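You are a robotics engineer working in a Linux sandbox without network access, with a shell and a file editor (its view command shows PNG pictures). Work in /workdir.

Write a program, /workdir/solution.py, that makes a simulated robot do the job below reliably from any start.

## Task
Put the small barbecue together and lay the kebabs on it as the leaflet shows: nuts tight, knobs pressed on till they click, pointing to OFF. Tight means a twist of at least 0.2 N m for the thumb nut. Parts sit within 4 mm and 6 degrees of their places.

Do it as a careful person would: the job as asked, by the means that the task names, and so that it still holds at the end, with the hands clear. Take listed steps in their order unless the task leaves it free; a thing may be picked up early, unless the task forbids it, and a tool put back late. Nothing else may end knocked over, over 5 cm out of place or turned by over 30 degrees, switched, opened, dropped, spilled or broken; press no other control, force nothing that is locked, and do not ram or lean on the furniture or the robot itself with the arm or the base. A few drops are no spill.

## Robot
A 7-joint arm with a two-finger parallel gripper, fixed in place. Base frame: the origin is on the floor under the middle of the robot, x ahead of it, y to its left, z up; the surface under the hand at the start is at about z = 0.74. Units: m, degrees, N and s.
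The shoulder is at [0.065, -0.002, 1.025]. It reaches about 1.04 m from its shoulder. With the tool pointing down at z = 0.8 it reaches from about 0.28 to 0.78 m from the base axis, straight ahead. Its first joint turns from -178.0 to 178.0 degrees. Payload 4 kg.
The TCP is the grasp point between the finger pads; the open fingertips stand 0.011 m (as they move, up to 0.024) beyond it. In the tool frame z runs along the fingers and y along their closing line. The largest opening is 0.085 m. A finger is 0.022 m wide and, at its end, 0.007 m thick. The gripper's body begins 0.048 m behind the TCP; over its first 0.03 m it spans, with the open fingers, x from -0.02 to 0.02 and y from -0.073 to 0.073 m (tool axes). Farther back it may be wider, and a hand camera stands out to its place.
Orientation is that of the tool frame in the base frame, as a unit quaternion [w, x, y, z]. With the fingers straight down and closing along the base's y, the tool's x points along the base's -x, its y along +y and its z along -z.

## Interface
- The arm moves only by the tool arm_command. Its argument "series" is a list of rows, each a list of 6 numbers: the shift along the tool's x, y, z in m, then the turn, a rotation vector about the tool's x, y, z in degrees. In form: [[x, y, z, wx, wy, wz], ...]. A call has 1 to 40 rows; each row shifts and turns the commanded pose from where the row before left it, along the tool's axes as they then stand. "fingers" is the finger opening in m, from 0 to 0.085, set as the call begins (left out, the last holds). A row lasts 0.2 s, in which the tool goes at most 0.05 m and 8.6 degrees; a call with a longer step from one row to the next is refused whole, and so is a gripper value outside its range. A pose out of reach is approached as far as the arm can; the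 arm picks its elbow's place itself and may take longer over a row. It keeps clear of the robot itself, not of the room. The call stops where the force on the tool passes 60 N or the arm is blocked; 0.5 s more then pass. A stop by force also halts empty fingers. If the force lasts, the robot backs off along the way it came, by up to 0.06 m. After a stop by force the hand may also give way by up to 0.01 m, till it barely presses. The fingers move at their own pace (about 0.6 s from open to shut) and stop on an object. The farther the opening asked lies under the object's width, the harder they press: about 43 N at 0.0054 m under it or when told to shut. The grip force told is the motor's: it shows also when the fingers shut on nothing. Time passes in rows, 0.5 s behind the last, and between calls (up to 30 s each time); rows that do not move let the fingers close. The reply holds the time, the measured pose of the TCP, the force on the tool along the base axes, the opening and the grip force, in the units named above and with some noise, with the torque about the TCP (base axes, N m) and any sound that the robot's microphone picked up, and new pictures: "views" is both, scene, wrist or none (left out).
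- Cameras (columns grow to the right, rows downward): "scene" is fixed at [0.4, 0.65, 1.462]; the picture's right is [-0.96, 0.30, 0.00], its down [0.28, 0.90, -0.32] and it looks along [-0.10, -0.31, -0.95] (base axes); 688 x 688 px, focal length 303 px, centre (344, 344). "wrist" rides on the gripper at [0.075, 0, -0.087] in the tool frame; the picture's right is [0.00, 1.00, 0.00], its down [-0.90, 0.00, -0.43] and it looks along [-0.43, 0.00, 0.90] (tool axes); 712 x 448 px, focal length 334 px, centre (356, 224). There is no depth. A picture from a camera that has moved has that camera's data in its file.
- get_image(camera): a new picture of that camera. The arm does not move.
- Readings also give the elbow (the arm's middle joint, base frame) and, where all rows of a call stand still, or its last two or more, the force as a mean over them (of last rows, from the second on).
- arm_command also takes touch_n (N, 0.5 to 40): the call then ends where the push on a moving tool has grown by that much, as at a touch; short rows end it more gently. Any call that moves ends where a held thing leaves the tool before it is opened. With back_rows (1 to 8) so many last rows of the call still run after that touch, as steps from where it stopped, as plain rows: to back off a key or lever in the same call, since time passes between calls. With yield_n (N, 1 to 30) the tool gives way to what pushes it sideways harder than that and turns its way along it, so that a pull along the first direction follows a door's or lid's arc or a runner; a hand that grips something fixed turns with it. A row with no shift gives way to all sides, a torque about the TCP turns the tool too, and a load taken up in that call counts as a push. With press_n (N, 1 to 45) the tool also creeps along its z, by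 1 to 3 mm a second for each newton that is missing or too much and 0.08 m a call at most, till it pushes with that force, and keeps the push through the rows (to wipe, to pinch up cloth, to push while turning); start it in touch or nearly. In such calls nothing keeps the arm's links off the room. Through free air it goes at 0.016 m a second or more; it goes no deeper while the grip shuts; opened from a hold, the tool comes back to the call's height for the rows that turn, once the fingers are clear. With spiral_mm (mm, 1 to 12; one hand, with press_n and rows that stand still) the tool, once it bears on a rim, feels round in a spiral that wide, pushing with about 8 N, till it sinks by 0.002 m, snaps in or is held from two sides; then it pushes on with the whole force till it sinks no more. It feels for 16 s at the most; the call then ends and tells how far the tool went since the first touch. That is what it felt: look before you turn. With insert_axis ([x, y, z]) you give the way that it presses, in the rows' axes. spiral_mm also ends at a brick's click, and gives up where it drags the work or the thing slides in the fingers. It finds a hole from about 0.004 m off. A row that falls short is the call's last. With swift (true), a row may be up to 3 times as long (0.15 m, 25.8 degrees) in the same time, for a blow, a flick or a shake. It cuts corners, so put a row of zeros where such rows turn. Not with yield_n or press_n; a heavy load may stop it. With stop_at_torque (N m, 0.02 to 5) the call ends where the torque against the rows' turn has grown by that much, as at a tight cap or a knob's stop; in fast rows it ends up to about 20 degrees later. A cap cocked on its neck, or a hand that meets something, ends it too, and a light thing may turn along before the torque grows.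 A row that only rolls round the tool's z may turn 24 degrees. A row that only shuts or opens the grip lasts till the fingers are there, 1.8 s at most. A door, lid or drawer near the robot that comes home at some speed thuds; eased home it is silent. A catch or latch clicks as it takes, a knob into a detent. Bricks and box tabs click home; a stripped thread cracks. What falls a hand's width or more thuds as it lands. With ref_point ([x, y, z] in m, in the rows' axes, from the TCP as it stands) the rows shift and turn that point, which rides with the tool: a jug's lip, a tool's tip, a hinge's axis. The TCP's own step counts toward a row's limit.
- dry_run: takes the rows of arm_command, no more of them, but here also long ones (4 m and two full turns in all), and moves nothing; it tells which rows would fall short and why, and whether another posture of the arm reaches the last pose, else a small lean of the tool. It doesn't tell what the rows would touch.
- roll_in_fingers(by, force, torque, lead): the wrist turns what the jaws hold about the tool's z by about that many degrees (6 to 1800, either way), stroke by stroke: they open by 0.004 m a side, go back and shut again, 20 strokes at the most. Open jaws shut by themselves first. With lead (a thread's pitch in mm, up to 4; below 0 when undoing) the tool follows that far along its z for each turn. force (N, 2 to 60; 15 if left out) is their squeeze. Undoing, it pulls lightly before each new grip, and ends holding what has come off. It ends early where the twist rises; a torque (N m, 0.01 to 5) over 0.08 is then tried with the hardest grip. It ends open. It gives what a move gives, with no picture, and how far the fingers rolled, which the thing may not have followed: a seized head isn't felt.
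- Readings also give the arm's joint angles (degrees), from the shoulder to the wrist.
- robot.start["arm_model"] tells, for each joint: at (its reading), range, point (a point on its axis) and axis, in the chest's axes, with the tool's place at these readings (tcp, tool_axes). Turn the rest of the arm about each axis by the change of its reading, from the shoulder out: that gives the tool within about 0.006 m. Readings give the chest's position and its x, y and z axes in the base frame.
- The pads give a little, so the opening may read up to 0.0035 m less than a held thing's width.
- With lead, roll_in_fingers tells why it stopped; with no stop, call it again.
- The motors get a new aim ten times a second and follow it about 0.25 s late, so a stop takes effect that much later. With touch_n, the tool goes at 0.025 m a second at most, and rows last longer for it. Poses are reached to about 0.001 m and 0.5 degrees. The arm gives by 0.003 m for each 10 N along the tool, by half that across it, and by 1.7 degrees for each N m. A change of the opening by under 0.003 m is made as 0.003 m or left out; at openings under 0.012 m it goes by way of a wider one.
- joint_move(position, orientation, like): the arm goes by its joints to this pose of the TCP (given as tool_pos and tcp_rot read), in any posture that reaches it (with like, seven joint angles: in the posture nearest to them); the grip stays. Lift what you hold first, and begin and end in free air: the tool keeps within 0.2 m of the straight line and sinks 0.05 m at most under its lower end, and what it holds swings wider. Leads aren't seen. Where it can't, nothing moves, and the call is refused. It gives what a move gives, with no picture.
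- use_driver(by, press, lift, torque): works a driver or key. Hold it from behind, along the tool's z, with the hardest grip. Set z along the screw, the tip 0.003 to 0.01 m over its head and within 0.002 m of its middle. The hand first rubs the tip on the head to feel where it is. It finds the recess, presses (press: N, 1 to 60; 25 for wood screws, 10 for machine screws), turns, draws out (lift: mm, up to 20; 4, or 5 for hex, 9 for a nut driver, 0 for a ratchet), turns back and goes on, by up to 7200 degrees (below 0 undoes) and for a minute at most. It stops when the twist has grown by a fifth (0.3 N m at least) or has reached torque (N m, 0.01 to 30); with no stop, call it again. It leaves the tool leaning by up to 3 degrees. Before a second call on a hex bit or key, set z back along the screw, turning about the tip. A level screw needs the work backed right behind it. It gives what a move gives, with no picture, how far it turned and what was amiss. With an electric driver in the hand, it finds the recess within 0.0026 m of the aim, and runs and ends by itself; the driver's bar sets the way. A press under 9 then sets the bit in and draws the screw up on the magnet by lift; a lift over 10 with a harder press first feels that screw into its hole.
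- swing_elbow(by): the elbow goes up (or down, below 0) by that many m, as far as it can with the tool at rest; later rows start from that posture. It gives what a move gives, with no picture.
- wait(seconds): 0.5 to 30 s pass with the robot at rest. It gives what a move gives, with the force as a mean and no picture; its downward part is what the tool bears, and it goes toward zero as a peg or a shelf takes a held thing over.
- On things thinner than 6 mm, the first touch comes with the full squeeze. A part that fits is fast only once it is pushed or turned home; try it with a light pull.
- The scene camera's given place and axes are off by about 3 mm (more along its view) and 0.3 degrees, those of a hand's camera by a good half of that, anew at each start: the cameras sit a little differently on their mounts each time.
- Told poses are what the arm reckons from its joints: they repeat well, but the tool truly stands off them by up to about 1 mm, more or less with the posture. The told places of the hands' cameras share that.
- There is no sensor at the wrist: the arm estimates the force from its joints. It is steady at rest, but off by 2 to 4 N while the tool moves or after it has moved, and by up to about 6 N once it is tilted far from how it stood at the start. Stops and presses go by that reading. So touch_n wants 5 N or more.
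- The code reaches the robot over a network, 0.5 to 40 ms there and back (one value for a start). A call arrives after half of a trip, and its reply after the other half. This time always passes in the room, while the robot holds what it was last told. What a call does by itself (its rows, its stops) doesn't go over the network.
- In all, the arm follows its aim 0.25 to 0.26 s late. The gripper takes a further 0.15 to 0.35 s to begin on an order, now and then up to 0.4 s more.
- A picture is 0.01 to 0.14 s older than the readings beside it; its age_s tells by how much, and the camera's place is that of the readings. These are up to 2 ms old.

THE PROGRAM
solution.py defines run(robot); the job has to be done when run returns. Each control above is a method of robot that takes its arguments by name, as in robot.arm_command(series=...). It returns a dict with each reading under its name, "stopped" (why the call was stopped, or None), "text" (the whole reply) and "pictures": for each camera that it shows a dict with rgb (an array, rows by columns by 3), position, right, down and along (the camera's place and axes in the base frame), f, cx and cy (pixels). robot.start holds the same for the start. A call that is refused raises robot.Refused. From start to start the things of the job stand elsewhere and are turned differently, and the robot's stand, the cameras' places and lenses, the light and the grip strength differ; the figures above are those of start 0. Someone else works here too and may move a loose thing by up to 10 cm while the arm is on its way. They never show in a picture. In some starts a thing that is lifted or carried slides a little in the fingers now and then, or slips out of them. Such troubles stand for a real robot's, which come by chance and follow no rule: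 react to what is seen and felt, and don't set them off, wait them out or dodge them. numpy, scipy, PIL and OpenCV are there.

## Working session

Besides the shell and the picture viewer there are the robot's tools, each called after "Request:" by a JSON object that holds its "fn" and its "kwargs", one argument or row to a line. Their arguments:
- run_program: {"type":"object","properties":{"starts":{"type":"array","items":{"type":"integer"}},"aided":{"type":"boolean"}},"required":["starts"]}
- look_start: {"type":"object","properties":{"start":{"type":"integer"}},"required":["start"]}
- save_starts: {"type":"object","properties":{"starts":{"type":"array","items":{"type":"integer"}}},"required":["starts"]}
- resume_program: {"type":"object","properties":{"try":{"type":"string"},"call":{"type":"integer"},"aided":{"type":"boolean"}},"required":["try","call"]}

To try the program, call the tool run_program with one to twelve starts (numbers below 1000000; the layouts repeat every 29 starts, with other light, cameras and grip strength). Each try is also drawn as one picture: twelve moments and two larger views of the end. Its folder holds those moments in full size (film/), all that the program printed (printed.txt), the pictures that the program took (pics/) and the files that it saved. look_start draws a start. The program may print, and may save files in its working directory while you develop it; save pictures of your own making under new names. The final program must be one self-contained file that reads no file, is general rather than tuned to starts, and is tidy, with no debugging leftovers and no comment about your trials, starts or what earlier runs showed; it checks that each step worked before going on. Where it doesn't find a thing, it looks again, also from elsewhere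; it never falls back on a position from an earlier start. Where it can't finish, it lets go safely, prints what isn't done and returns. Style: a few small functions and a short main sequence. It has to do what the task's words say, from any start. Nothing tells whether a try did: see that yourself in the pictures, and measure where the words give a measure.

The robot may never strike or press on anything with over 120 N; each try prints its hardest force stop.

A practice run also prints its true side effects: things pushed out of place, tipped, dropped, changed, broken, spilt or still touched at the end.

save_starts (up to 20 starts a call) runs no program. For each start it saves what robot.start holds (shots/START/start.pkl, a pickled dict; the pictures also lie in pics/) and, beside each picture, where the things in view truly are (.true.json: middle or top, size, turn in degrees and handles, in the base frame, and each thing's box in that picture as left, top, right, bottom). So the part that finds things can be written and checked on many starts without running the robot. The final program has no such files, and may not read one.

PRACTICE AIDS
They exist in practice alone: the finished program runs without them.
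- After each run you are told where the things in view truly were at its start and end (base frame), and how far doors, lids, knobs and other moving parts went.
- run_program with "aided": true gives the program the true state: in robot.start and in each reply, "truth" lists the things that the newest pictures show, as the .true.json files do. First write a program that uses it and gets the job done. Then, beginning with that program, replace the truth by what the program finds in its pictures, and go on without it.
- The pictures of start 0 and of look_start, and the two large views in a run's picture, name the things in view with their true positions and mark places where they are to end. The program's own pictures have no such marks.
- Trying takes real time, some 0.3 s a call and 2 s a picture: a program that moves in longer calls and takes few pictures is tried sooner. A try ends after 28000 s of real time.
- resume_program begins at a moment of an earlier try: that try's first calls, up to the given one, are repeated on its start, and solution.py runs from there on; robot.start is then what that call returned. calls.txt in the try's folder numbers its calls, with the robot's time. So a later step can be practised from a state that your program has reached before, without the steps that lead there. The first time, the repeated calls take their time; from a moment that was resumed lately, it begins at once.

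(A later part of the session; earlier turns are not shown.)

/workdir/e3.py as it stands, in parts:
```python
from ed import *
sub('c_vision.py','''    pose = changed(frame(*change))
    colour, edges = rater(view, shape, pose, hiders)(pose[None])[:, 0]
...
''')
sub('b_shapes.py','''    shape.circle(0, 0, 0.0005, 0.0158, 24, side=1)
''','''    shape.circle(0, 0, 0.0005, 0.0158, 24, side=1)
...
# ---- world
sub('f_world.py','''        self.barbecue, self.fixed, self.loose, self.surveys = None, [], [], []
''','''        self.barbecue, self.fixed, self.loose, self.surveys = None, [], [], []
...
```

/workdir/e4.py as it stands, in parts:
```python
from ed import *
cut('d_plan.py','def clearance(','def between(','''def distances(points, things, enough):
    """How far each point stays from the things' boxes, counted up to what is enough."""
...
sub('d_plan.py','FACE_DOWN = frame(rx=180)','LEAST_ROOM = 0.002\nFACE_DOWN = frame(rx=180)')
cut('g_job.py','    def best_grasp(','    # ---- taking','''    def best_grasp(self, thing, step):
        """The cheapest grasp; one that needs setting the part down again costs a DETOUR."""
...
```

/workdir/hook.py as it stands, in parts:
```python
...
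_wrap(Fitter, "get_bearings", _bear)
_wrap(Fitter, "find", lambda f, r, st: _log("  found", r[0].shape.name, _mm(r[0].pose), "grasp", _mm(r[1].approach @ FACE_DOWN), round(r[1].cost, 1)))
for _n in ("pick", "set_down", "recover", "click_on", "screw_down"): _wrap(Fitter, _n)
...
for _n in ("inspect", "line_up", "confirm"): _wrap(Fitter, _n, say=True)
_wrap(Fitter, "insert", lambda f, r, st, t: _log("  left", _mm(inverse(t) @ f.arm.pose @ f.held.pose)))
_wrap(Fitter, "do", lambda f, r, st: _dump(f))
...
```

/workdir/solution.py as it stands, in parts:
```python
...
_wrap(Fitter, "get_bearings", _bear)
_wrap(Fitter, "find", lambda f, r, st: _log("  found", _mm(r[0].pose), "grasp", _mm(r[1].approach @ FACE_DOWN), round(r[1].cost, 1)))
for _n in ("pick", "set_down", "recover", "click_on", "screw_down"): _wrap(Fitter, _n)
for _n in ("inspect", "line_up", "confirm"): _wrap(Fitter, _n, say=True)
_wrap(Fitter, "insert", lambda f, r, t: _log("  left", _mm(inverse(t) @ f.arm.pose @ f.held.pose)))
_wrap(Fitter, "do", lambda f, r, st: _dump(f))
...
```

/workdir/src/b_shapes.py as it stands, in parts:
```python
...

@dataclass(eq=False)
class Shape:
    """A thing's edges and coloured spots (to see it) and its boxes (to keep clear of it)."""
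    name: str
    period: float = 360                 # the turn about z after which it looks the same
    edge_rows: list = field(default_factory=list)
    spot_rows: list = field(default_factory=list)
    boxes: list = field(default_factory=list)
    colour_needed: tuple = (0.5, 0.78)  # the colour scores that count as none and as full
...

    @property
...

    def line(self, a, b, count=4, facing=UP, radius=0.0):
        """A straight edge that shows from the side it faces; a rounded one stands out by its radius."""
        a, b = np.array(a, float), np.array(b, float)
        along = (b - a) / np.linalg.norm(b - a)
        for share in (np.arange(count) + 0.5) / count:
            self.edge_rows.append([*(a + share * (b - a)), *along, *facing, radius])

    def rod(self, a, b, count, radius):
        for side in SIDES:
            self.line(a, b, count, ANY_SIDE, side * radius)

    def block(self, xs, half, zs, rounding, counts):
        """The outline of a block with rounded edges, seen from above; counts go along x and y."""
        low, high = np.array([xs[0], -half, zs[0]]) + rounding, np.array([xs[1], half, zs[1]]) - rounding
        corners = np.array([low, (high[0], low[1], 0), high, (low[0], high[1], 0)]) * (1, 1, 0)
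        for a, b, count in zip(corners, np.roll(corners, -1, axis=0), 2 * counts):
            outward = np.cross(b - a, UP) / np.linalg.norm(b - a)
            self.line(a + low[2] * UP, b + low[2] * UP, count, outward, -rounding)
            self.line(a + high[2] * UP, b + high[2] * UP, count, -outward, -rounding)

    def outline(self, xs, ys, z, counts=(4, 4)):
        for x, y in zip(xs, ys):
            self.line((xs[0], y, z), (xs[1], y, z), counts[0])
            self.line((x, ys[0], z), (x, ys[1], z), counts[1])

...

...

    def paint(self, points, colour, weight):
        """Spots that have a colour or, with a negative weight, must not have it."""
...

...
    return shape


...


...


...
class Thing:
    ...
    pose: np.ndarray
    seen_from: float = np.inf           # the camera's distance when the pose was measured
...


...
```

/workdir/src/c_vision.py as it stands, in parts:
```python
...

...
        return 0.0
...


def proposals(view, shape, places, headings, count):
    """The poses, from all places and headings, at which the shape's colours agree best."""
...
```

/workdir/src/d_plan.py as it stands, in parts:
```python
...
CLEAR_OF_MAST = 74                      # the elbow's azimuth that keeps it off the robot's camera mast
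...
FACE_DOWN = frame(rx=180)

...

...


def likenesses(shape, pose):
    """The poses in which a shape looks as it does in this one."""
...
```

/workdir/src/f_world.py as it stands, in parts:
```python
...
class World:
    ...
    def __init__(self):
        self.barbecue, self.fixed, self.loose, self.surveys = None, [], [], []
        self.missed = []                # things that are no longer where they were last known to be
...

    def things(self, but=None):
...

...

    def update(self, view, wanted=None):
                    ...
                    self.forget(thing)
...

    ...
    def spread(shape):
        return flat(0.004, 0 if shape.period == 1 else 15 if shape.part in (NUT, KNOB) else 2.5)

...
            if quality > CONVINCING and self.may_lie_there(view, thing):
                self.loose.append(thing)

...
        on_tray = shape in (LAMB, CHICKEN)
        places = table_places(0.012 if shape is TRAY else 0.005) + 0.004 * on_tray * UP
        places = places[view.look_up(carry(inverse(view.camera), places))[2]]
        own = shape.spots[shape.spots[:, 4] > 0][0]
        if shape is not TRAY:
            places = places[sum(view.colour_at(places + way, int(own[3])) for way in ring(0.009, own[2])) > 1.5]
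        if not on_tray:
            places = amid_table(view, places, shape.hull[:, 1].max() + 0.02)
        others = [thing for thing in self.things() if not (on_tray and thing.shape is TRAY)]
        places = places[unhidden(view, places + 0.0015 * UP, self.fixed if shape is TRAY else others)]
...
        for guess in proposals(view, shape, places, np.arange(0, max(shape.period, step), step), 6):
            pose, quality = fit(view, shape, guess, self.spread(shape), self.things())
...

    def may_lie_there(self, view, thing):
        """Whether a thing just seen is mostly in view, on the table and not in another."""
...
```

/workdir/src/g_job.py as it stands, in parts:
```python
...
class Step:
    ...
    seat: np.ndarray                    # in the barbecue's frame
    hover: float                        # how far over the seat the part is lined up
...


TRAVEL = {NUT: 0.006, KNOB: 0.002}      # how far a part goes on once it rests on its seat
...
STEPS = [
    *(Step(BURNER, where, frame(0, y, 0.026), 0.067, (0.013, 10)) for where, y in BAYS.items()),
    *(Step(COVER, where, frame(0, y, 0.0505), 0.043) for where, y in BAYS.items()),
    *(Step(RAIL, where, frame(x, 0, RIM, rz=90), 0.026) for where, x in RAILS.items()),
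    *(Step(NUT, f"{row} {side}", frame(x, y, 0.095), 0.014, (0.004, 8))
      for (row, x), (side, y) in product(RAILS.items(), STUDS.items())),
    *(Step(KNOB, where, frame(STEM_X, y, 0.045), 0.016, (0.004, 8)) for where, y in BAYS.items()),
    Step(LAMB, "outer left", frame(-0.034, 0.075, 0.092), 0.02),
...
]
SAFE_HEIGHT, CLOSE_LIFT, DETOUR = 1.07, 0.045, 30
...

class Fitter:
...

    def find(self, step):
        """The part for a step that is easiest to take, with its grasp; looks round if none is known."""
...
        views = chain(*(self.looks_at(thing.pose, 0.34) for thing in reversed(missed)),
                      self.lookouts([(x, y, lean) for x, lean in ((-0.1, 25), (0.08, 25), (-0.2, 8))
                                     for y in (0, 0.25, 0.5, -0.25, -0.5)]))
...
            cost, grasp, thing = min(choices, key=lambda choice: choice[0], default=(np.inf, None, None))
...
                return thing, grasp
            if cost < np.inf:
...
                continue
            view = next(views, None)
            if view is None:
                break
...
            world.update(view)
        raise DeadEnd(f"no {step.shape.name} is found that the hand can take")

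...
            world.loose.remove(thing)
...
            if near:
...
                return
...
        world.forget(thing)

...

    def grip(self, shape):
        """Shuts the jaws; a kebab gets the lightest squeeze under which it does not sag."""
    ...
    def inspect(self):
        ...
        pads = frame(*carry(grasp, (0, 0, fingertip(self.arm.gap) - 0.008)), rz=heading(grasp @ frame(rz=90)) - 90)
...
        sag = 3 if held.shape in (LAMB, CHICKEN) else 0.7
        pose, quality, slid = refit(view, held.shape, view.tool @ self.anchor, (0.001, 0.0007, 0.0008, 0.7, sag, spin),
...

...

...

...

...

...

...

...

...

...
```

View /workdir/v/a.png

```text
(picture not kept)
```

```bash
cd /workdir && rm -rf src_015 && cp -r src src_015
cat > e5.py <<'EOF'
from ed import *
# ---------------- shapes
sub('b_shapes.py','''    colour_needed: tuple = (0.5, 0.78)  # the colour scores that count as none and as full
''','''    colour_needed: tuple = (0.5, 0.78)  # the colour scores that count as none and as full
    rest: np.ndarray = field(default_factory=frame)     # of a toppled part: its own frame in the shape's
    then: "Shape" = None                # of a toppled part: what a quarter turn makes of it

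    @property
    def part(self):
        return self.then.part if self.then else self
''')
sub('b_shapes.py','''    def paint(self''','''    def trace(self, points, count, facing=ANY_SIDE):
        """Edges from each of the part's own points to the next, as the part lies in this shape."""
        points = carry(self.rest, points)
        for a, b in zip(points, points[1:]):
            self.line(a, b, count, self.rest[:3, :3] @ facing)

    def paint(self''')
sub('b_shapes.py','''

@dataclass(eq=False)
class Thing:''','''

def toppled(then, name, turn, outline, colour, period=360):
    """The shape of a part that is turned so; the outline is points of the part that span it."""
    points = carry(turn, outline)
    low, high = points.min(axis=0), points.max(axis=0)
    half, middle = (high - low) / 2, (high + low) / 2
    shape = Shape(f"{then.part.name} {name}", period, rest=shifted(turn, half * UP - middle), then=then)
    shape.box(span(half[0]), span(half[1]), (0, 2 * half[2]))
    if colour is not None:
        shape.paint(grid(span(0.6 * half[0], 5), span(0.35 * half[1]), 1.4 * half[2]), colour, 2)
        shape.paint(np.vstack([grid(span(half[0], 4), span(half[1] + 0.01), half[2]),
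                               grid(span(half[0] + 0.01), 0, half[2])]), colour, -1)
    return shape


def toppled_burners():
    """A burner is rolled by standing it on end and laying it down another way."""
    standing = toppled(BURNER, "on end", frame(ry=-90), BURNER.corners, None)
    standing.outline(span(0.0095), span(0.0095), 0.159, (5, 5))
    standing.rod((0, 0, 0.02), (0, 0, 0.135), 10, 0.0086)
    standing.paint(grid(span(0.005), span(0.005), 0.159), BRASS, 1)
    rolled = [toppled(standing, "rolled", frame(rx=roll), BURNER.corners, None) for roll in (90, 180, 270)]
    return standing, [replace(shape, edge_rows=BURNER.edge_rows, spot_rows=BURNER.spot_rows) for shape in rolled]


def toppled_covers():
    profile = np.array([(0, -0.025, 0), (0, -0.025, 0.0141), (0, 0, 0.0273), (0, 0.025, 0.0141), (0, 0.025, 0)])
    ends = [profile + (x, 0, 0) for x in span(0.0795)]
    standing = toppled(COVER, "on end", frame(ry=-90), np.vstack(ends), None)
    standing.paint(carry(standing.rest, grid((0.02, 0.04, 0.06), span(0.012), 0.021)), STEEL, 0.1)
    standing.paint(carry(standing.rest, grid((0.02, 0.04, 0.06), span(0.012), 0.021)), TABLE, -1)
    over = toppled(standing, "overturned", frame(rx=152.2), np.vstack(ends), STEEL)
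    for shape in (standing, over):
        shape.trace(ends[1], 4)
        for line in np.swapaxes(ends, 0, 1)[::2 if shape is standing else 1]:
            shape.trace(line, 10)
    over.trace(ends[0], 4)
    return standing, over


def toppled_rail():
    base = np.array([(-0.152, -0.011, 0), (0.152, -0.011, 0), (0.152, 0.011, 0), (-0.152, 0.011, 0)])
    tops = [grid(xs, -0.002, 0.03) for xs in ((-0.098, -0.086), (-0.064, -0.036), span(0.014), (0.036, 0.064),
                                              (0.086, 0.098))]
    base, outline = base[[0, 1, 2, 3, 0]], np.vstack([base, base + 0.004 * UP, grid(0, span(0.002), 0.03)])
    shape = toppled(RAIL, "on its side", frame(rx=-109.1), outline, None)
    shape.trace(base[:2], 20)
    shape.trace(base[:2] + 0.004 * UP, 20)
    for top in tops:
        shape.trace(top, 3)
    for x in span(0.098):
        shape.trace([(x, -0.002, 0.012), (x, -0.002, 0.03)], 3)
    for x, side in product((-0.075, -0.025, 0.025, 0.075), SIDES):
        shape.trace([(x + side * 0.005, -0.002, 0.019), (x + side * 0.011, -0.002, 0.03)], 2)
    shape.paint(carry(shape.rest, np.vstack([grid((-0.05, 0, 0.05), -0.002, (0.015, 0.025)),
                                             grid(span(0.14, 4), -0.011, 0.002)])), STEEL, 2)
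    shape.paint(carry(shape.rest, np.vstack([grid(span(0.12, 6), 0, 0.04), grid(span(0.14, 4), -0.011, -0.012),
                                             grid(span(0.125), 0, 0.022)])), STEEL, -1.5)
    return shape


def toppled_rounds(part, radius, foot, top, colour):
    """A round part on its side and upside down; its full radius reaches from its foot to its top."""
    rims = [ring(radius, z, 16)[[*range(16), 0]] for z in (foot, top)]
    side = toppled(part, "on its side", frame(ry=90), np.vstack([*rims, ring(0.003, 0)]), colour)
    side.rod(*carry(side.rest, [foot * UP, top * UP]), 6, radius)
    for rim in rims:
        side.trace(rim[4:13], 2)
    over = toppled(side, "overturned", frame(rx=180), np.vstack([*rims, ring(0.003, 0)]), None, 1)
    over.circle(0, 0, top - foot, radius, 24)
    over.circle(0, 0, top, 0.003, 12)
    over.paint(ring(0.75 * radius, top - foot), colour, 2)
    over.paint(ring(radius + 0.009, top / 2, 12), colour, -1)
    return side, over


(STANDING_BURNER, ROLLED_BURNERS), (STANDING_COVER, OVERTURNED_COVER) = toppled_burners(), toppled_covers()
TOPPLED = {COVER: [OVERTURNED_COVER], RAIL: [toppled_rail()],
           NUT: toppled_rounds(NUT, 0.0128, 0.004, 0.016, BRASS), KNOB: toppled_rounds(KNOB, 0.0158, 0, 0.0205, RED)}


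@dataclass(eq=False)
class Thing:''')
sub('b_shapes.py','''when the pose was measured
''','''when the pose was measured
    doubtful: bool = False              # whether it may lie another way up than it seems to
''')
# ---------------- grasps
cut('d_plan.py','@dataclass\nclass Hold','def likenesses','''@dataclass
class Hold:
    """How a kind of part is taken."""
    width: float                        # what the opening reads with the part in the jaws
    opening: float                      # to come down round it
    tip_height: float                   # of the fingertips over the part's underside
    along: tuple                        # where to take it along the tool's x, the best place first
    roll: int                           # how far the closing line may slope
    turns: tuple = (0, 180)
    base: np.ndarray = field(default_factory=frame)     # the middle of the faces gripped, with z along them


ALL_ROUND = tuple(range(0, 360, 10))
ANYWHERE = (0, -0.02, 0.02, -0.045, 0.045)
HOLDS = {
    BURNER: Hold(0.018, 0.03, 0.002, (*ANYWHERE, -0.072, 0.072), 16),
    COVER: Hold(0.05, 0.06, 0.003, (*ANYWHERE, -0.06, 0.06, -0.074, 0.074), 8),
    RAIL: Hold(0.004, 0.022, 0.0075, (0, -0.05, 0.05, -0.09, 0.09), 32),
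    NUT: Hold(0.026, 0.034, 0.003, (0, -0.005, 0.005), 16, ALL_ROUND),
    KNOB: Hold(0.032, 0.041, 0.003, (0, -0.005, 0.005), 16, ALL_ROUND),
    LAMB: Hold(0.017, 0.031, 0.003, (-0.088,), 8, (180, 0)),
    CHICKEN: Hold(0.017, 0.031, 0.003, (-0.088,), 8, (180, 0)),
    STANDING_BURNER: Hold(0.018, 0.034, 0.095, (0,), 0),
    STANDING_COVER: Hold(0.05, 0.064, 0.095, (0,), 0, base=frame(STANDING_COVER.rest[0, 3] - 0.009)),
    OVERTURNED_COVER: Hold(0.05, 0.058, 0.0005, (*ANYWHERE, -0.06, 0.06), 0,
                           base=OVERTURNED_COVER.rest @ frame(z=0.0141, rx=180)),
    TOPPLED[RAIL][0]: Hold(0.03, 0.038, 0.0005, (0, -0.05, 0.05), 0,
                           base=TOPPLED[RAIL][0].rest @ frame(z=0.015, rx=90)),
}
HOLDS.update({shape: HOLDS[BURNER] for shape in ROLLED_BURNERS})
for _part in (NUT, KNOB):
    HOLDS[TOPPLED[_part][0]] = replace(HOLDS[_part], tip_height=0.002, roll=8, turns=(0, 180))
    HOLDS[TOPPLED[_part][1]] = replace(HOLDS[_part], tip_height=0.002, along=(0,), roll=0)


@dataclass
class Grasp:
    cost: float
    approach: np.ndarray                # the tool's pose in the part's frame as the jaws close
    closed: np.ndarray                  # and once they have closed: a rail tilts to suit them


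@cache
def grasps(shape):
    """The ways to grip a part, the best first."""
    hold, found = HOLDS[shape], []
    tip, round_part, rising = fingertip(hold.width), hold.turns == ALL_ROUND, hold.base[:3, 2]
    tips = grid(span(0.009), span(hold.opening / 2 + 0.007), tip)
    body = np.vstack([box_points(box) for box in hand(hold.opening).boxes[8:]])
    for x, turn, lean, roll in product(hold.along, hold.turns, range(-54, 55, 6), range(-hold.roll, hold.roll + 1, 8)):
        place = hold.base @ (frame(rz=turn) @ frame(x) if round_part else frame(x, rz=turn))
        leaning = frame(z=0.007) @ frame(ry=lean) @ FACE_DOWN @ frame(z=0.011 - tip)
        rolled = place @ frame(rx=roll) @ leaning
        lift = (hold.tip_height - carry(rolled, tips)[:, 2].min()) * rising / rising[2]
        cost = abs(x - hold.along[0]) / (0.002 if round_part else 0.025) + abs(lean) / 12 + (lean / 30) ** 2
        grasp = Grasp(cost + abs(roll) / 2, shifted(rolled, lift),
                      shifted(place @ leaning if shape is RAIL else rolled, lift))
        if round_part or clearance(carry(grasp.approach, body), [Thing(shape, frame())]) > 0.004:
            found.append(grasp)
    return sorted(found, key=lambda grasp: grasp.cost)


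def tipped(shape, grasp):
    """The grasp of a toppled part in the frame of its next attitude, if the hand can lay it down so."""
    grasp = shape.then.rest @ inverse(shape.rest) @ grasp
    if HOLDS[shape].turns == ALL_ROUND:
        grasp = about_axis(shape.then, grasp)
    lean = np.degrees(np.arccos(np.clip(-grasp[2, 2], -1, 1)))
    free = carry(grasp, hand(HOLDS[shape].opening).hull)[:, 2].min() > -0.003
    return grasp if (lean < 92 if shape.then is RAIL else lean < STEEPEST + 1 and free) else None


def about_axis(shape, grasp):
    """The grasp of a round part on its side, rolled about the part's axis until the hand is on top."""
    axis = frame(z=shape.rest[2, 3])
    return axis @ frame(rx=np.degrees(np.arctan2(-grasp[1, 2], -grasp[2, 2]))) @ inverse(axis) @ grasp


''')
sub('d_plan.py','LEAST_ROOM = 0.002\n','LEAST_ROOM, STEEPEST = 0.002, 50        # for the hand: to other things, and in its lean over the table\n')
sub('c_vision.py','''def proposals(''','''def hole_pattern(view, pose):
    """How clearly the burner's row of holes shows in a picture if the burner has this pose."""
    xs = np.linspace(-0.052, 0.052, 160)
    points = carry(pose, grid(xs, 0, 0.0187))
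    toward = view.camera[:3, 3] - points
    row, column, shown = view.look_up(carry(inverse(view.camera), points))
    shown = shown & (toward @ pose[:3, 2] > 0.3 * np.linalg.norm(toward, axis=1))
    if shown.mean() < 0.4:
        return 0.0
    tone = view.tones[row[shown], column[shown], 0]
    return abs(((tone / tone.mean() - 1) * np.exp(2j * np.pi * xs[shown] / 0.0065)).mean())


def proposals(''')
# ---------------- world
sub('f_world.py','''last known to be
''','''last known to be
        self.upset = set()              # the kinds of part of which one may have toppled
''')
sub('f_world.py','''    def lacks(self, shape):
        return sum(thing.shape is shape for thing in self.things()) < COUNTS[shape]''','''    def lacks(self, part):
        return sum(thing.shape.part is part for thing in self.things()) < COUNTS[part]''')
sub('f_world.py','''        for shape in filter(self.lacks, COUNTS):
            self.discover(view, shape)''','''        for part in filter(self.lacks, COUNTS):
            self.discover(view, part)''')
sub('f_world.py','''{NUT: 0, KNOB: 15}.get(shape, 2.5))''','''0 if shape.period == 1 else 15 if shape.part in (NUT, KNOB) else 2.5)''')
cut('f_world.py','    def discover(','    def may_lie_there','''    def discover(self, view, part):
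        shapes = [part, *TOPPLED.get(part, ())] if part in self.upset else [part]
        sightings = [sighting for shape in shapes for sighting in self.sightings(view, shape)]
        for quality, thing in sorted(sightings, key=lambda sighting: -sighting[0]):
            if quality > CONVINCING and self.may_lie_there(view, thing):
                self.loose.append(thing)

    def sightings(self, view, shape):
        """Things of this shape that a picture may show on the table, each with how well it suits."""
        on_tray = shape in (LAMB, CHICKEN)
        places = table_places(0.012 if shape is TRAY else 0.005) + 0.004 * on_tray * UP
        places = places[view.look_up(carry(inverse(view.camera), places))[2]]
        own = shape.spots[shape.spots[:, 4] > 0][0]
        if shape is not TRAY:
            places = places[sum(view.colour_at(places + way, int(own[3])) for way in ring(0.009, own[2])) > 1.5]
        if not on_tray:
            places = amid_table(view, places, shape.hull[:, 1].max() + 0.02)
        others = [thing for thing in self.things() if not (on_tray and thing.shape is TRAY)]
        places = places[unhidden(view, places + 0.0015 * UP, self.fixed if shape is TRAY else others)]
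        step = 360 if shape.period == 1 else 30 if shape.part in (NUT, KNOB) else 4
        for guess in proposals(view, shape, places, np.arange(0, max(shape.period, step), step), 6):
            pose, quality = fit(view, shape, guess, self.spread(shape), self.things())
            yield quality, Thing(shape, pose, apart(view.camera, pose), shape.part in self.upset)

''')
# ---------------- job
sub('g_job.py','''lined up

''','''lined up
    play: tuple = (0.004, 3)            # how high and how tilted it may stand when it is let go

''')
sub('g_job.py','frame(0, y, 0.026), 0.067)','frame(0, y, 0.026), 0.067, (0.013, 10))')
sub('g_job.py','frame(x, y, 0.095), 0.014)','frame(x, y, 0.095), 0.014, (0.004, 8))')
sub('g_job.py','frame(STEM_X, y, 0.045), 0.016)','frame(STEM_X, y, 0.045), 0.016, (0.004, 8))')
cut('g_job.py','    def find(self, step)','    def grip(','''    def find(self, step):
        """The part for a step that is easiest to take, with its grasp; looks round if none is known."""
        world = self.world
        missed = [thing for thing in world.missed if thing.shape.part is step.shape][-2:]
        views = chain(*(self.looks_at(thing.pose, 0.34) for thing in reversed(missed)),
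                      self.lookouts([(x, y, lean) for x, lean in ((-0.1, 25), (0.08, 25), (-0.2, 8))
                                     for y in (0, 0.25, 0.5, -0.25, -0.5)]))
        for _ in range(40):
            choices = [(*self.best_grasp(thing, step), thing) for thing in world.loose
                       if thing.shape.part is step.shape]
            cost, grasp, thing = min(choices, key=lambda choice: choice[0], default=(np.inf, None, None))
            if cost < np.inf and not thing.doubtful:
                return thing, grasp
            if cost < np.inf:
                self.examine(thing)
                continue
            view = next(views, None)
            if view is None:
                break
            world.upset.add(step.shape)
            world.update(view)
        raise DeadEnd(f"no {step.shape.name} is found that the hand can take")

    def examine(self, thing):
        """Looks closely at a part that may have fallen, to tell which way up it lies."""
        world, part = self.world, thing.shape.part
        for view in self.looks_at(thing.pose, 0.2):
            world.loose.remove(thing)
            world.discover(view, part)
            near = [other for other in world.loose
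                    if other.shape.part is part and apart(other.pose, thing.pose) < 0.02]
            if near:
                near[0].doubtful = False
                if part is BURNER:
                    near[0].shape = self.roll_of(near[0].pose, view)
                return
            world.loose.append(thing)
        world.forget(thing)

    def roll_of(self, pose, from_above):
        """The shape of a burner that lies there, told by where its holes are."""
        views = [from_above]
        for side in SIDES:
            if hole_pattern(from_above, pose) < CLEAR_HOLES:
                beside = carry(pose, (0, side * 0.13, 0))
                turn = azimuth(beside) + wrap(heading(pose) - azimuth(beside), 180)
                with suppress(Setback):
                    self.travel(viewpoint(beside, turn, 15, 0.17, self.arm.mount))
                    views.append(self.arm.look())
        poses = [fit(view, BURNER.alone, pose, flat(0.001, 0.5))[0] for view in views]
        scores = {shape: max(hole_pattern(view, seen @ shape.rest) for view, seen in zip(views, poses))
                  for shape in (BURNER, *ROLLED_BURNERS)}
        scores[ROLLED_BURNERS[1]] = CLEAR_HOLES / 2
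        return max(scores, key=scores.get)

    # ---- choosing how to hold

    def best_seat(self, step, grasp, but=None):
        """The effort of fitting a part held so, and the seat's pose that goes with it."""
        things, opening = self.world.things(but), HOLDS[step.shape].opening
        return min(((effort(self.world.barbecue @ seat @ grasp, step.hover, opening, things), seat)
                    for seat in likenesses(step.shape, step.seat)), key=lambda choice: choice[0])

    def best_grasp(self, thing, step):
        """The cheapest grasp; one that needs setting the part down again as it lies costs a DETOUR."""
        shape, things, best = thing.shape, self.world.things(but=thing), (np.inf, None)
        tools = thing.pose @ np.array([grasp.approach for grasp in grasps(shape)])
        for grasp in compress(grasps(shape), promising(tools, HOLDS[shape].opening, things)):
            cost = grasp.cost
            if cost < best[0] and shape.then:
                cost += DETOUR * (tipped(shape, grasp.closed) is None)
            if cost < best[0]:
                cost += effort(thing.pose @ grasp.approach, CLOSE_LIFT, HOLDS[shape].opening, things)
            if cost < best[0] and not shape.then:
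                cost += min(self.best_seat(step, grasp.closed, but=thing)[0], DETOUR)
            if cost < best[0]:
                best = cost, grasp
        return best

    # ---- taking and letting go

    def pick(self, step):
        """Takes a part for the step; a toppled one then counts as the shape that it is to be laid down in."""
        arm, world = self.arm, self.world
        thing, grasp = self.find(step)
        self.travel(into_reach(shifted(thing.pose @ grasp.approach, 0.14 * UP)))
        world.update(arm.look())
        thing, grasp = self.find(step)
        shape, hold, expected = thing.shape, HOLDS[thing.shape], thing.pose
        arm.jaws(hold.opening)
        self.travel(thing.pose @ shifted(grasp.approach, CLOSE_LIFT * hold.base[:3, 2]))
        world.update(arm.look(), wanted=thing)
        if thing not in world.loose or apart(thing.pose, expected) > 0.008:
            raise Setback("it is no longer where it was")
        arm.settle(thing.pose @ shifted(grasp.approach, 0.03 * hold.base[:3, 2]))
        world.forget(thing)
        if not arm.move(thing.pose @ grasp.approach, 0.005, touch_n=10):
            raise Setback("the fingers met something on their way down")
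        self.grip(shape)
        if not self.holds(shape) or arm.gap > hold.width + 0.006:
            raise Setback("the jaws did not get it")
        self.take_as(shape, grasp.closed)
        arm.rise(0.02, 0.005)
        self.inspect()
        if shape.then and tipped(shape, grasp.closed) is not None:
            turn = tipped(shape, grasp.closed) @ inverse(grasp.closed)
            self.take_as(shape.then, turn @ inverse(self.held.pose))

    def take_as(self, shape, grasp):
        self.held = Thing(shape, inverse(grasp))
        self.anchor = self.held.pose

''')
sub('g_job.py','''        spin, sag = {NUT: 0, KNOB: 10}.get(held.shape, 0.2), 3 if''','''        spin = 0 if held.shape.period == 1 else 10 if held.shape is KNOB else 0.2
        sag = 3 if''')
cut('g_job.py','    def set_down(','    # ---- fitting','''    def set_down(self, step):
        """Lays the held part on a free spot from which it is easy to take for what comes next."""
        arm, world, shape, grasp = self.arm, self.world, self.held.shape, inverse(self.held.pose)
        things, opening, now = world.things(), arm.gap + 0.008, arm.pose @ self.held.pose
        laid = lying(shape, grasp, arm.gap)
        poses = [frame(*place, rz=turn) for place in table_places(0.03) for turn in range(0, 360, 20)
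                 if 0.25 < np.linalg.norm(place[:2] - SHOULDER[:2]) < 0.68]
        poses.sort(key=lambda pose: apart(pose, now) + abs(wrap(heading(pose) - heading(now))) / 900)
        footprint = grid(*(span(half + 0.025, 4) for half in shape.hull.max(axis=0)[:2]), 0)
        for room, most in ((0.05, 12), (0.03, 20), (0.015, np.inf)):
            for pose in poses:
                if (in_reach(pose @ laid @ grasp) and clearance(carry(pose, shape.hull), things, room) >= room
                        and world.on_table(carry(pose, footprint))
                        and effort(shifted(pose @ laid @ grasp, 0.003 * UP), CLOSE_LIFT, opening, things) < 3
                        and self.best_grasp(Thing(shape, pose), step)[0] < most):
                    return self.lay_down(pose, laid, opening)
        raise Setback("no free spot to set it down")

    def lay_down(self, pose, laid, opening):
        arm, shape = self.arm, self.held.shape
        self.travel(shifted(pose @ laid @ inverse(self.held.pose), 0.02 * UP))
        if not self.holds(shape):
            raise Setback("it slipped out of the jaws")
        self.lower(0.021)
        self.held = None
        arm.jaws(opening)
        arm.move(arm.pose @ frame(z=-0.04), 0.008)
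        self.release(opening)
        self.world.loose.append(Thing(shape, pose))

''')
cut('g_job.py','    def release(','    def set_down','''    def release(self, opening):
        """Opens the jaws and takes the hand up and away."""
        self.held = None
        self.arm.jaws(opening)
        self.arm.rise(0.08)
        self.arm.jaws(OPEN)

''')
sub('d_plan.py','def likenesses','''def lying(shape, grasp, gap):
    """The pose over a level spot in which a part held so is let go: level, unless the hand would lean too far."""
    lean = np.degrees(np.arccos(np.clip(-grasp[2, 2], -1, 1)))
    axis = np.cross(UP, grasp[:3, 2])
    tilt = frame(0, 0, 0, *axis / (np.linalg.norm(axis) + 1e-9) * max(0, lean - 54))
    points = carry(tilt, np.vstack([shape.hull, carry(grasp, hand(gap).hull)]))
    return shifted(tilt, -points[:, 2].min() * UP)


def likenesses''')
cut('g_job.py','    def insert(','    def put_in','''    def insert(self, step, target):
        """Lowers the held part into its seat, and feels for the way in if it catches."""
        arm, held = self.arm, self.held
        self.lower(self.height_over(target))
        if self.height_over(target) > 0.004 and held.shape in (RAIL, NUT, KNOB):
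            arm.press(8, spiral_mm=3)
        if held.shape not in (NUT, KNOB):
            with suppress(Setback):
                self.inspect()
        error = abs(numbers(inverse(target) @ arm.pose @ held.pose))
        if not self.holds(held.shape) or error[2] > step.play[0] or error[3:5].max() > step.play[1]:
            raise Setback("it does not go into its seat")

''')
sub('g_job.py','self.insert(target)','self.insert(step, target)')
sub('g_job.py','raise Setback("it does not click")','raise DeadEnd("the knob does not click")')
cut('g_job.py','    def screw_down(','    def confirm','''    def screw_down(self, target):
        """Runs the nut down its stud until it is tight; a hand that has to lean takes short strokes."""
        arm = self.arm
        self.held = None
        pose = self.upright(carry(target, (0, 0, 0.01)), azimuth(target[:3, 3]), 0.018)
        leans = slant(pose) > 1
        for stroke in range(30 if leans else 8):
            if leans or not stroke:
                sunk = min(stroke * SHORT_STROKE / 360 * THREAD_PITCH_MM / 1000, TRAVEL[NUT])
                start = shifted(pose, (0.002 * leans - sunk) * UP) @ frame(rz=-leans * SHORT_STROKE / 2)
                arm.jaws(HOLDS[NUT].opening + 0.004 * leans)
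                arm.follow(between(arm.polar, to_polar(start), 0.01, 7))
                arm.settle(start)
            arm.call("roll_in_fingers", by=SHORT_STROKE if leans else 1800, force=15, torque=NUT_TORQUE,
                     lead=THREAD_PITCH_MM)
            arm.aim = arm.pose
            if "rose to the torque" in arm.reply["text"]:
                return
        raise DeadEnd("the nut does not get tight")

''')
sub('g_job.py','SAFE_HEIGHT, CLOSE_LIFT, DETOUR = 1.07, 0.045, 30','SAFE_HEIGHT, CLOSE_LIFT, DETOUR = 1.07, 0.045, 30\nSHORT_STROKE, CLEAR_HOLES = 120, 0.03')
cut('g_job.py','    def attempt(','        clicks = self.arm','''    def fetch(self, step):
        """Gets a part into the jaws so that it can be fitted, regripping as needed; gives its seat."""
        for _ in range(8):
            if not self.held:
                self.pick(step)
            if self.held.shape is step.shape:
                cost, seat = self.best_seat(step, inverse(self.held.pose))
                if cost < np.inf:
                    return seat
            self.set_down(step)
        raise Setback("no grip suits its seat")

    def attempt(self, step):
        seat = self.fetch(step)
''')
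sub('g_job.py','''        self.release(step.shape)
        self.confirm(''','''        self.release(HOLDS[step.shape].opening)
        self.confirm(''')
cut('g_job.py','    def recover(','    def do(','''    def recover(self, step):
        """Gets the hand free after a setback; a part still held is set down, to be taken afresh."""
        arm, world = self.arm, self.world
        if self.held and self.holds(self.held.shape):
            with suppress(Setback):
                return self.set_down(step)
        if self.held and not self.holds(self.held.shape):
            world.missed.append(Thing(step.shape, shifted(arm.pose, (TABLE_Z - arm.pose[2, 3]) * UP)))
            self.held = None
        if not self.held:
            world.upset.add(step.shape)
            self.release(max(arm.gap, HOLDS[step.shape].opening))
            world.update(arm.look())

''')
sub('hook.py','''lambda f, r, t: _log("  left"''','''lambda f, r, st, t: _log("  left"''')
sub('hook.py','for _n in ("pick", "set_down", "recover", "click_on", "screw_down"): _wrap(Fitter, _n)','''for _n in ("pick", "set_down", "recover", "click_on", "screw_down"): _wrap(Fitter, _n)
_wrap(Fitter, "examine", lambda f, r, t: _log("  loose", [(x.shape.name, _mm(x.pose)) for x in f.world.loose if x.shape.part is t.shape.part]), say=True)
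_wrap(Fitter, "lay_down", lambda f, r, p, l, o: _log("  laid", f.world.loose[-1].shape.name, _mm(p), _mm(l)))''')
sub('hook.py','_log("  found", _mm(r[0].pose)','_log("  found", r[0].shape.name, _mm(r[0].pose)')
EOF
python3 e5.py && sed -i 's/^ALL={\*\*BYNAME,.barbecue.:BARBECUE,.leaflet.:LEAFLET}/ALL={**BYNAME,**{s.name:s for s in HOLDS},"barbecue":BARBECUE,"leaflet":LEAFLET}/' dev.py sv.py && cat > a.py <<'EOF'
from dev import *
t0=time.time()
for s in HOLDS:
    G=grasps(s)
    if s.then:
        ok=[(g,tipped(s,g.closed)) for g in G]; ok=[(g,t) for g,t in ok if t is not None]
        print(s.name,len(G),len(ok),s.corners[-1].round(4))
        for g,t in ok[:3]: print('    ',round(g.cost,1),(numbers(g.approach@FACE_DOWN)*[1e3,1e3,1e3,1,1,1]).round(0),'->',(numbers(t@FACE_DOWN)*[1e3,1e3,1e3,1,1,1]).round(0),(numbers(lying(s.then,t,HOLDS[s].width))*[1e3,1e3,1e3,1,1,1]).round(0))
    else: print(s.name,len(G))
print(time.time()-t0)
EOF
python3 a.py | sed 's/  */ /g'
```

```text
burner tube 1284
flame cover 964
skewer rail 1592
thumb nut 10260
gas knob 10260
lamb kebab 105
chicken kebab 105
burner tube on end 38 0 [0.01 0.01 0.159]
flame cover on end 38 0 [0.0137 0.025 0.159 ]
flame cover overturned 236 28 [0.0795 0.0254 0.0358]
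 5.5 [ 7. 10. 37. -27. 41. -10.] -> [ 28. -0. 86. 73. -0. 164.] [0. 0. 0. 0. 0. 0.]
 5.5 [ 7. 10. 37. 59. 38. 155.] -> [28. -0. 86. -0. 48. -0.] [0. 0. 0. 0. 0. 0.]
 6.3 [-13. 10. 37. -27. 41. -10.] -> [ 28. -0. 66. 73. -0. 164.] [0. 0. 0. 0. 0. 0.]
skewer rail on its side 102 102 [0.152 0.0163 0.0221]
 0.0 [ 0. 10. 31. -19. 0. 0.] -> [ 0. -26. 15. 90. 0. 0.] [ 0. 0. 6. -36. 0. 0.]
 0.0 [ -0. 10. 31. -0. 30. 178.] -> [ -0. -26. 15. 0. -127. 127.] [ 0. 0. 6. -36. 0. 0.]
 0.5 [ -1. 10. 32. -19. -6. 1.] -> [ -1. -27. 15. 90. -5. -5.] [ 0. 0. 16. -36. 4. 0.]
burner tube rolled 1284 170 [0.0795 0.01 0.02 ]
 5.5 [ 9. 0. 26. -0. 42. 0.] -> [ -0. 16. 88. -37. -37. -84.] [0. 0. 0. 0. 0. 0.]
 5.5 [ 9. -0. 26. 65. -0. 168.] -> [ -0. 16. 88. -37. 37. 84.] [0. 0. 0. 0. 0. 0.]
 6.3 [-11. 0. 26. -0. 42. 0.] -> [ -0. 16. 68. -37. -37. -84.] [0. 0. 0. 0. 0. 0.]
burner tube rolled 1284 170 [0.0795 0.01 0.02 ]
 5.5 [ 9. 0. 26. -0. 42. 0.] -> [ 16. -0. 88. -73. 0. -164.] [0. 0. 0. 0. 0. 0.]
 5.5 [ 9. -0. 26. 65. -0. 168.] -> [16. 0. 88. -0. 48. 0.] [0. 0. 0. 0. 0. 0.]
 6.3 [-11. 0. 26. -0. 42. 0.] -> [ 16. -0. 68. -73. 0. -164.] [0. 0. 0. 0. 0. 0.]
burner tube rolled 1284 170 [0.0795 0.01 0.02 ]
 5.5 [ 9. 0. 26. -0. 42. 0.] -> [ 0. -16. 88. 37. -37. 84.] [0. 0. 0. 0. 0. 0.]
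 5.5 [ 9. -0. 26. 65. -0. 168.] -> [ 0. -16. 88. 37. 37. -84.] [0. 0. 0. 0. 0. 0.]
 6.3 [-11. 0. 26. -0. 42. 0.] -> [ -0. -16. 68. 37. -37. 84.] [0. 0. 0. 0. 0. 0.]
thumb nut on its side 342 18 [0.008 0.0128 0.0256]
 5.7 [14. 0. 26. -0. 42. 0.] -> [-13. 0. 22. -0. -48. -0.] [0. 0. 2. 0. 0. 0.]
 5.7 [ 14. -0. 26. 65. -0. 168.] -> [ -13. -0. 22. 73. 0. -164.] [0. 0. 2. 0. 0. 0.]
 6.8 [15. 0. 25. -0. 48. 0.] -> [-12. 0. 23. -0. -42. -0.] [0. 0. 2. 0. 0. 0.]
thumb nut overturned 684 216 [0.0128 0.0128 0.016 ]
 5.5 [ -9. 0. 26. -0. -42. -0.] -> [ -18. 0. 22. 73. 0. -164.] [0. 0. 2. 0. 0. 0.]
 5.5 [ 9. 0. 26. -0. 42. 0.] -> [-18. -0. 22. -0. -48. -0.] [0. 0. 2. 0. 0. 0.]
 5.5 [ -9. -2. 26. 4. -42. 10.] -> [-18. 0. 22. -73. -0. 164.] [0. 0. 2. 0. 0. 0.]
gas knob on its side 342 18 [0.0103 0.0158 0.0316]
 5.7 [13. 0. 26. -0. 42. 0.] -> [-10. 0. 24. -0. -48. -0.] [0. 0. 0. 0. 0. 0.]
 5.7 [ 13. -0. 26. 65. -0. 168.] -> [ -10. -0. 24. 73. 0. -164.] [0. 0. 0. 0. 0. 0.]
 6.8 [14. 0. 24. -0. 48. 0.] -> [ -9. 0. 25. -0. -42. -0.] [0. 0. 0. 0. 0. 0.]
gas knob overturned 684 216 [0.0158 0.0158 0.0205]
 5.5 [ -8. 0. 26. -0. -42. -0.] -> [ -15. 0. 24. 73. 0. -164.] [0. 0. 0. 0. 0. 0.]
 5.5 [ 8. 0. 26. -0. 42. 0.] -> [-15. -0. 24. -0. -48. -0.] [0. 0. 0. 0. 0. 0.]
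 5.5 [ -8. -1. 26. 4. -42. 10.] -> [-15. 0. 24. -73. -0. 164.] [0. 0. 0. 0. 0. 0.]
3.1694788932800293
```

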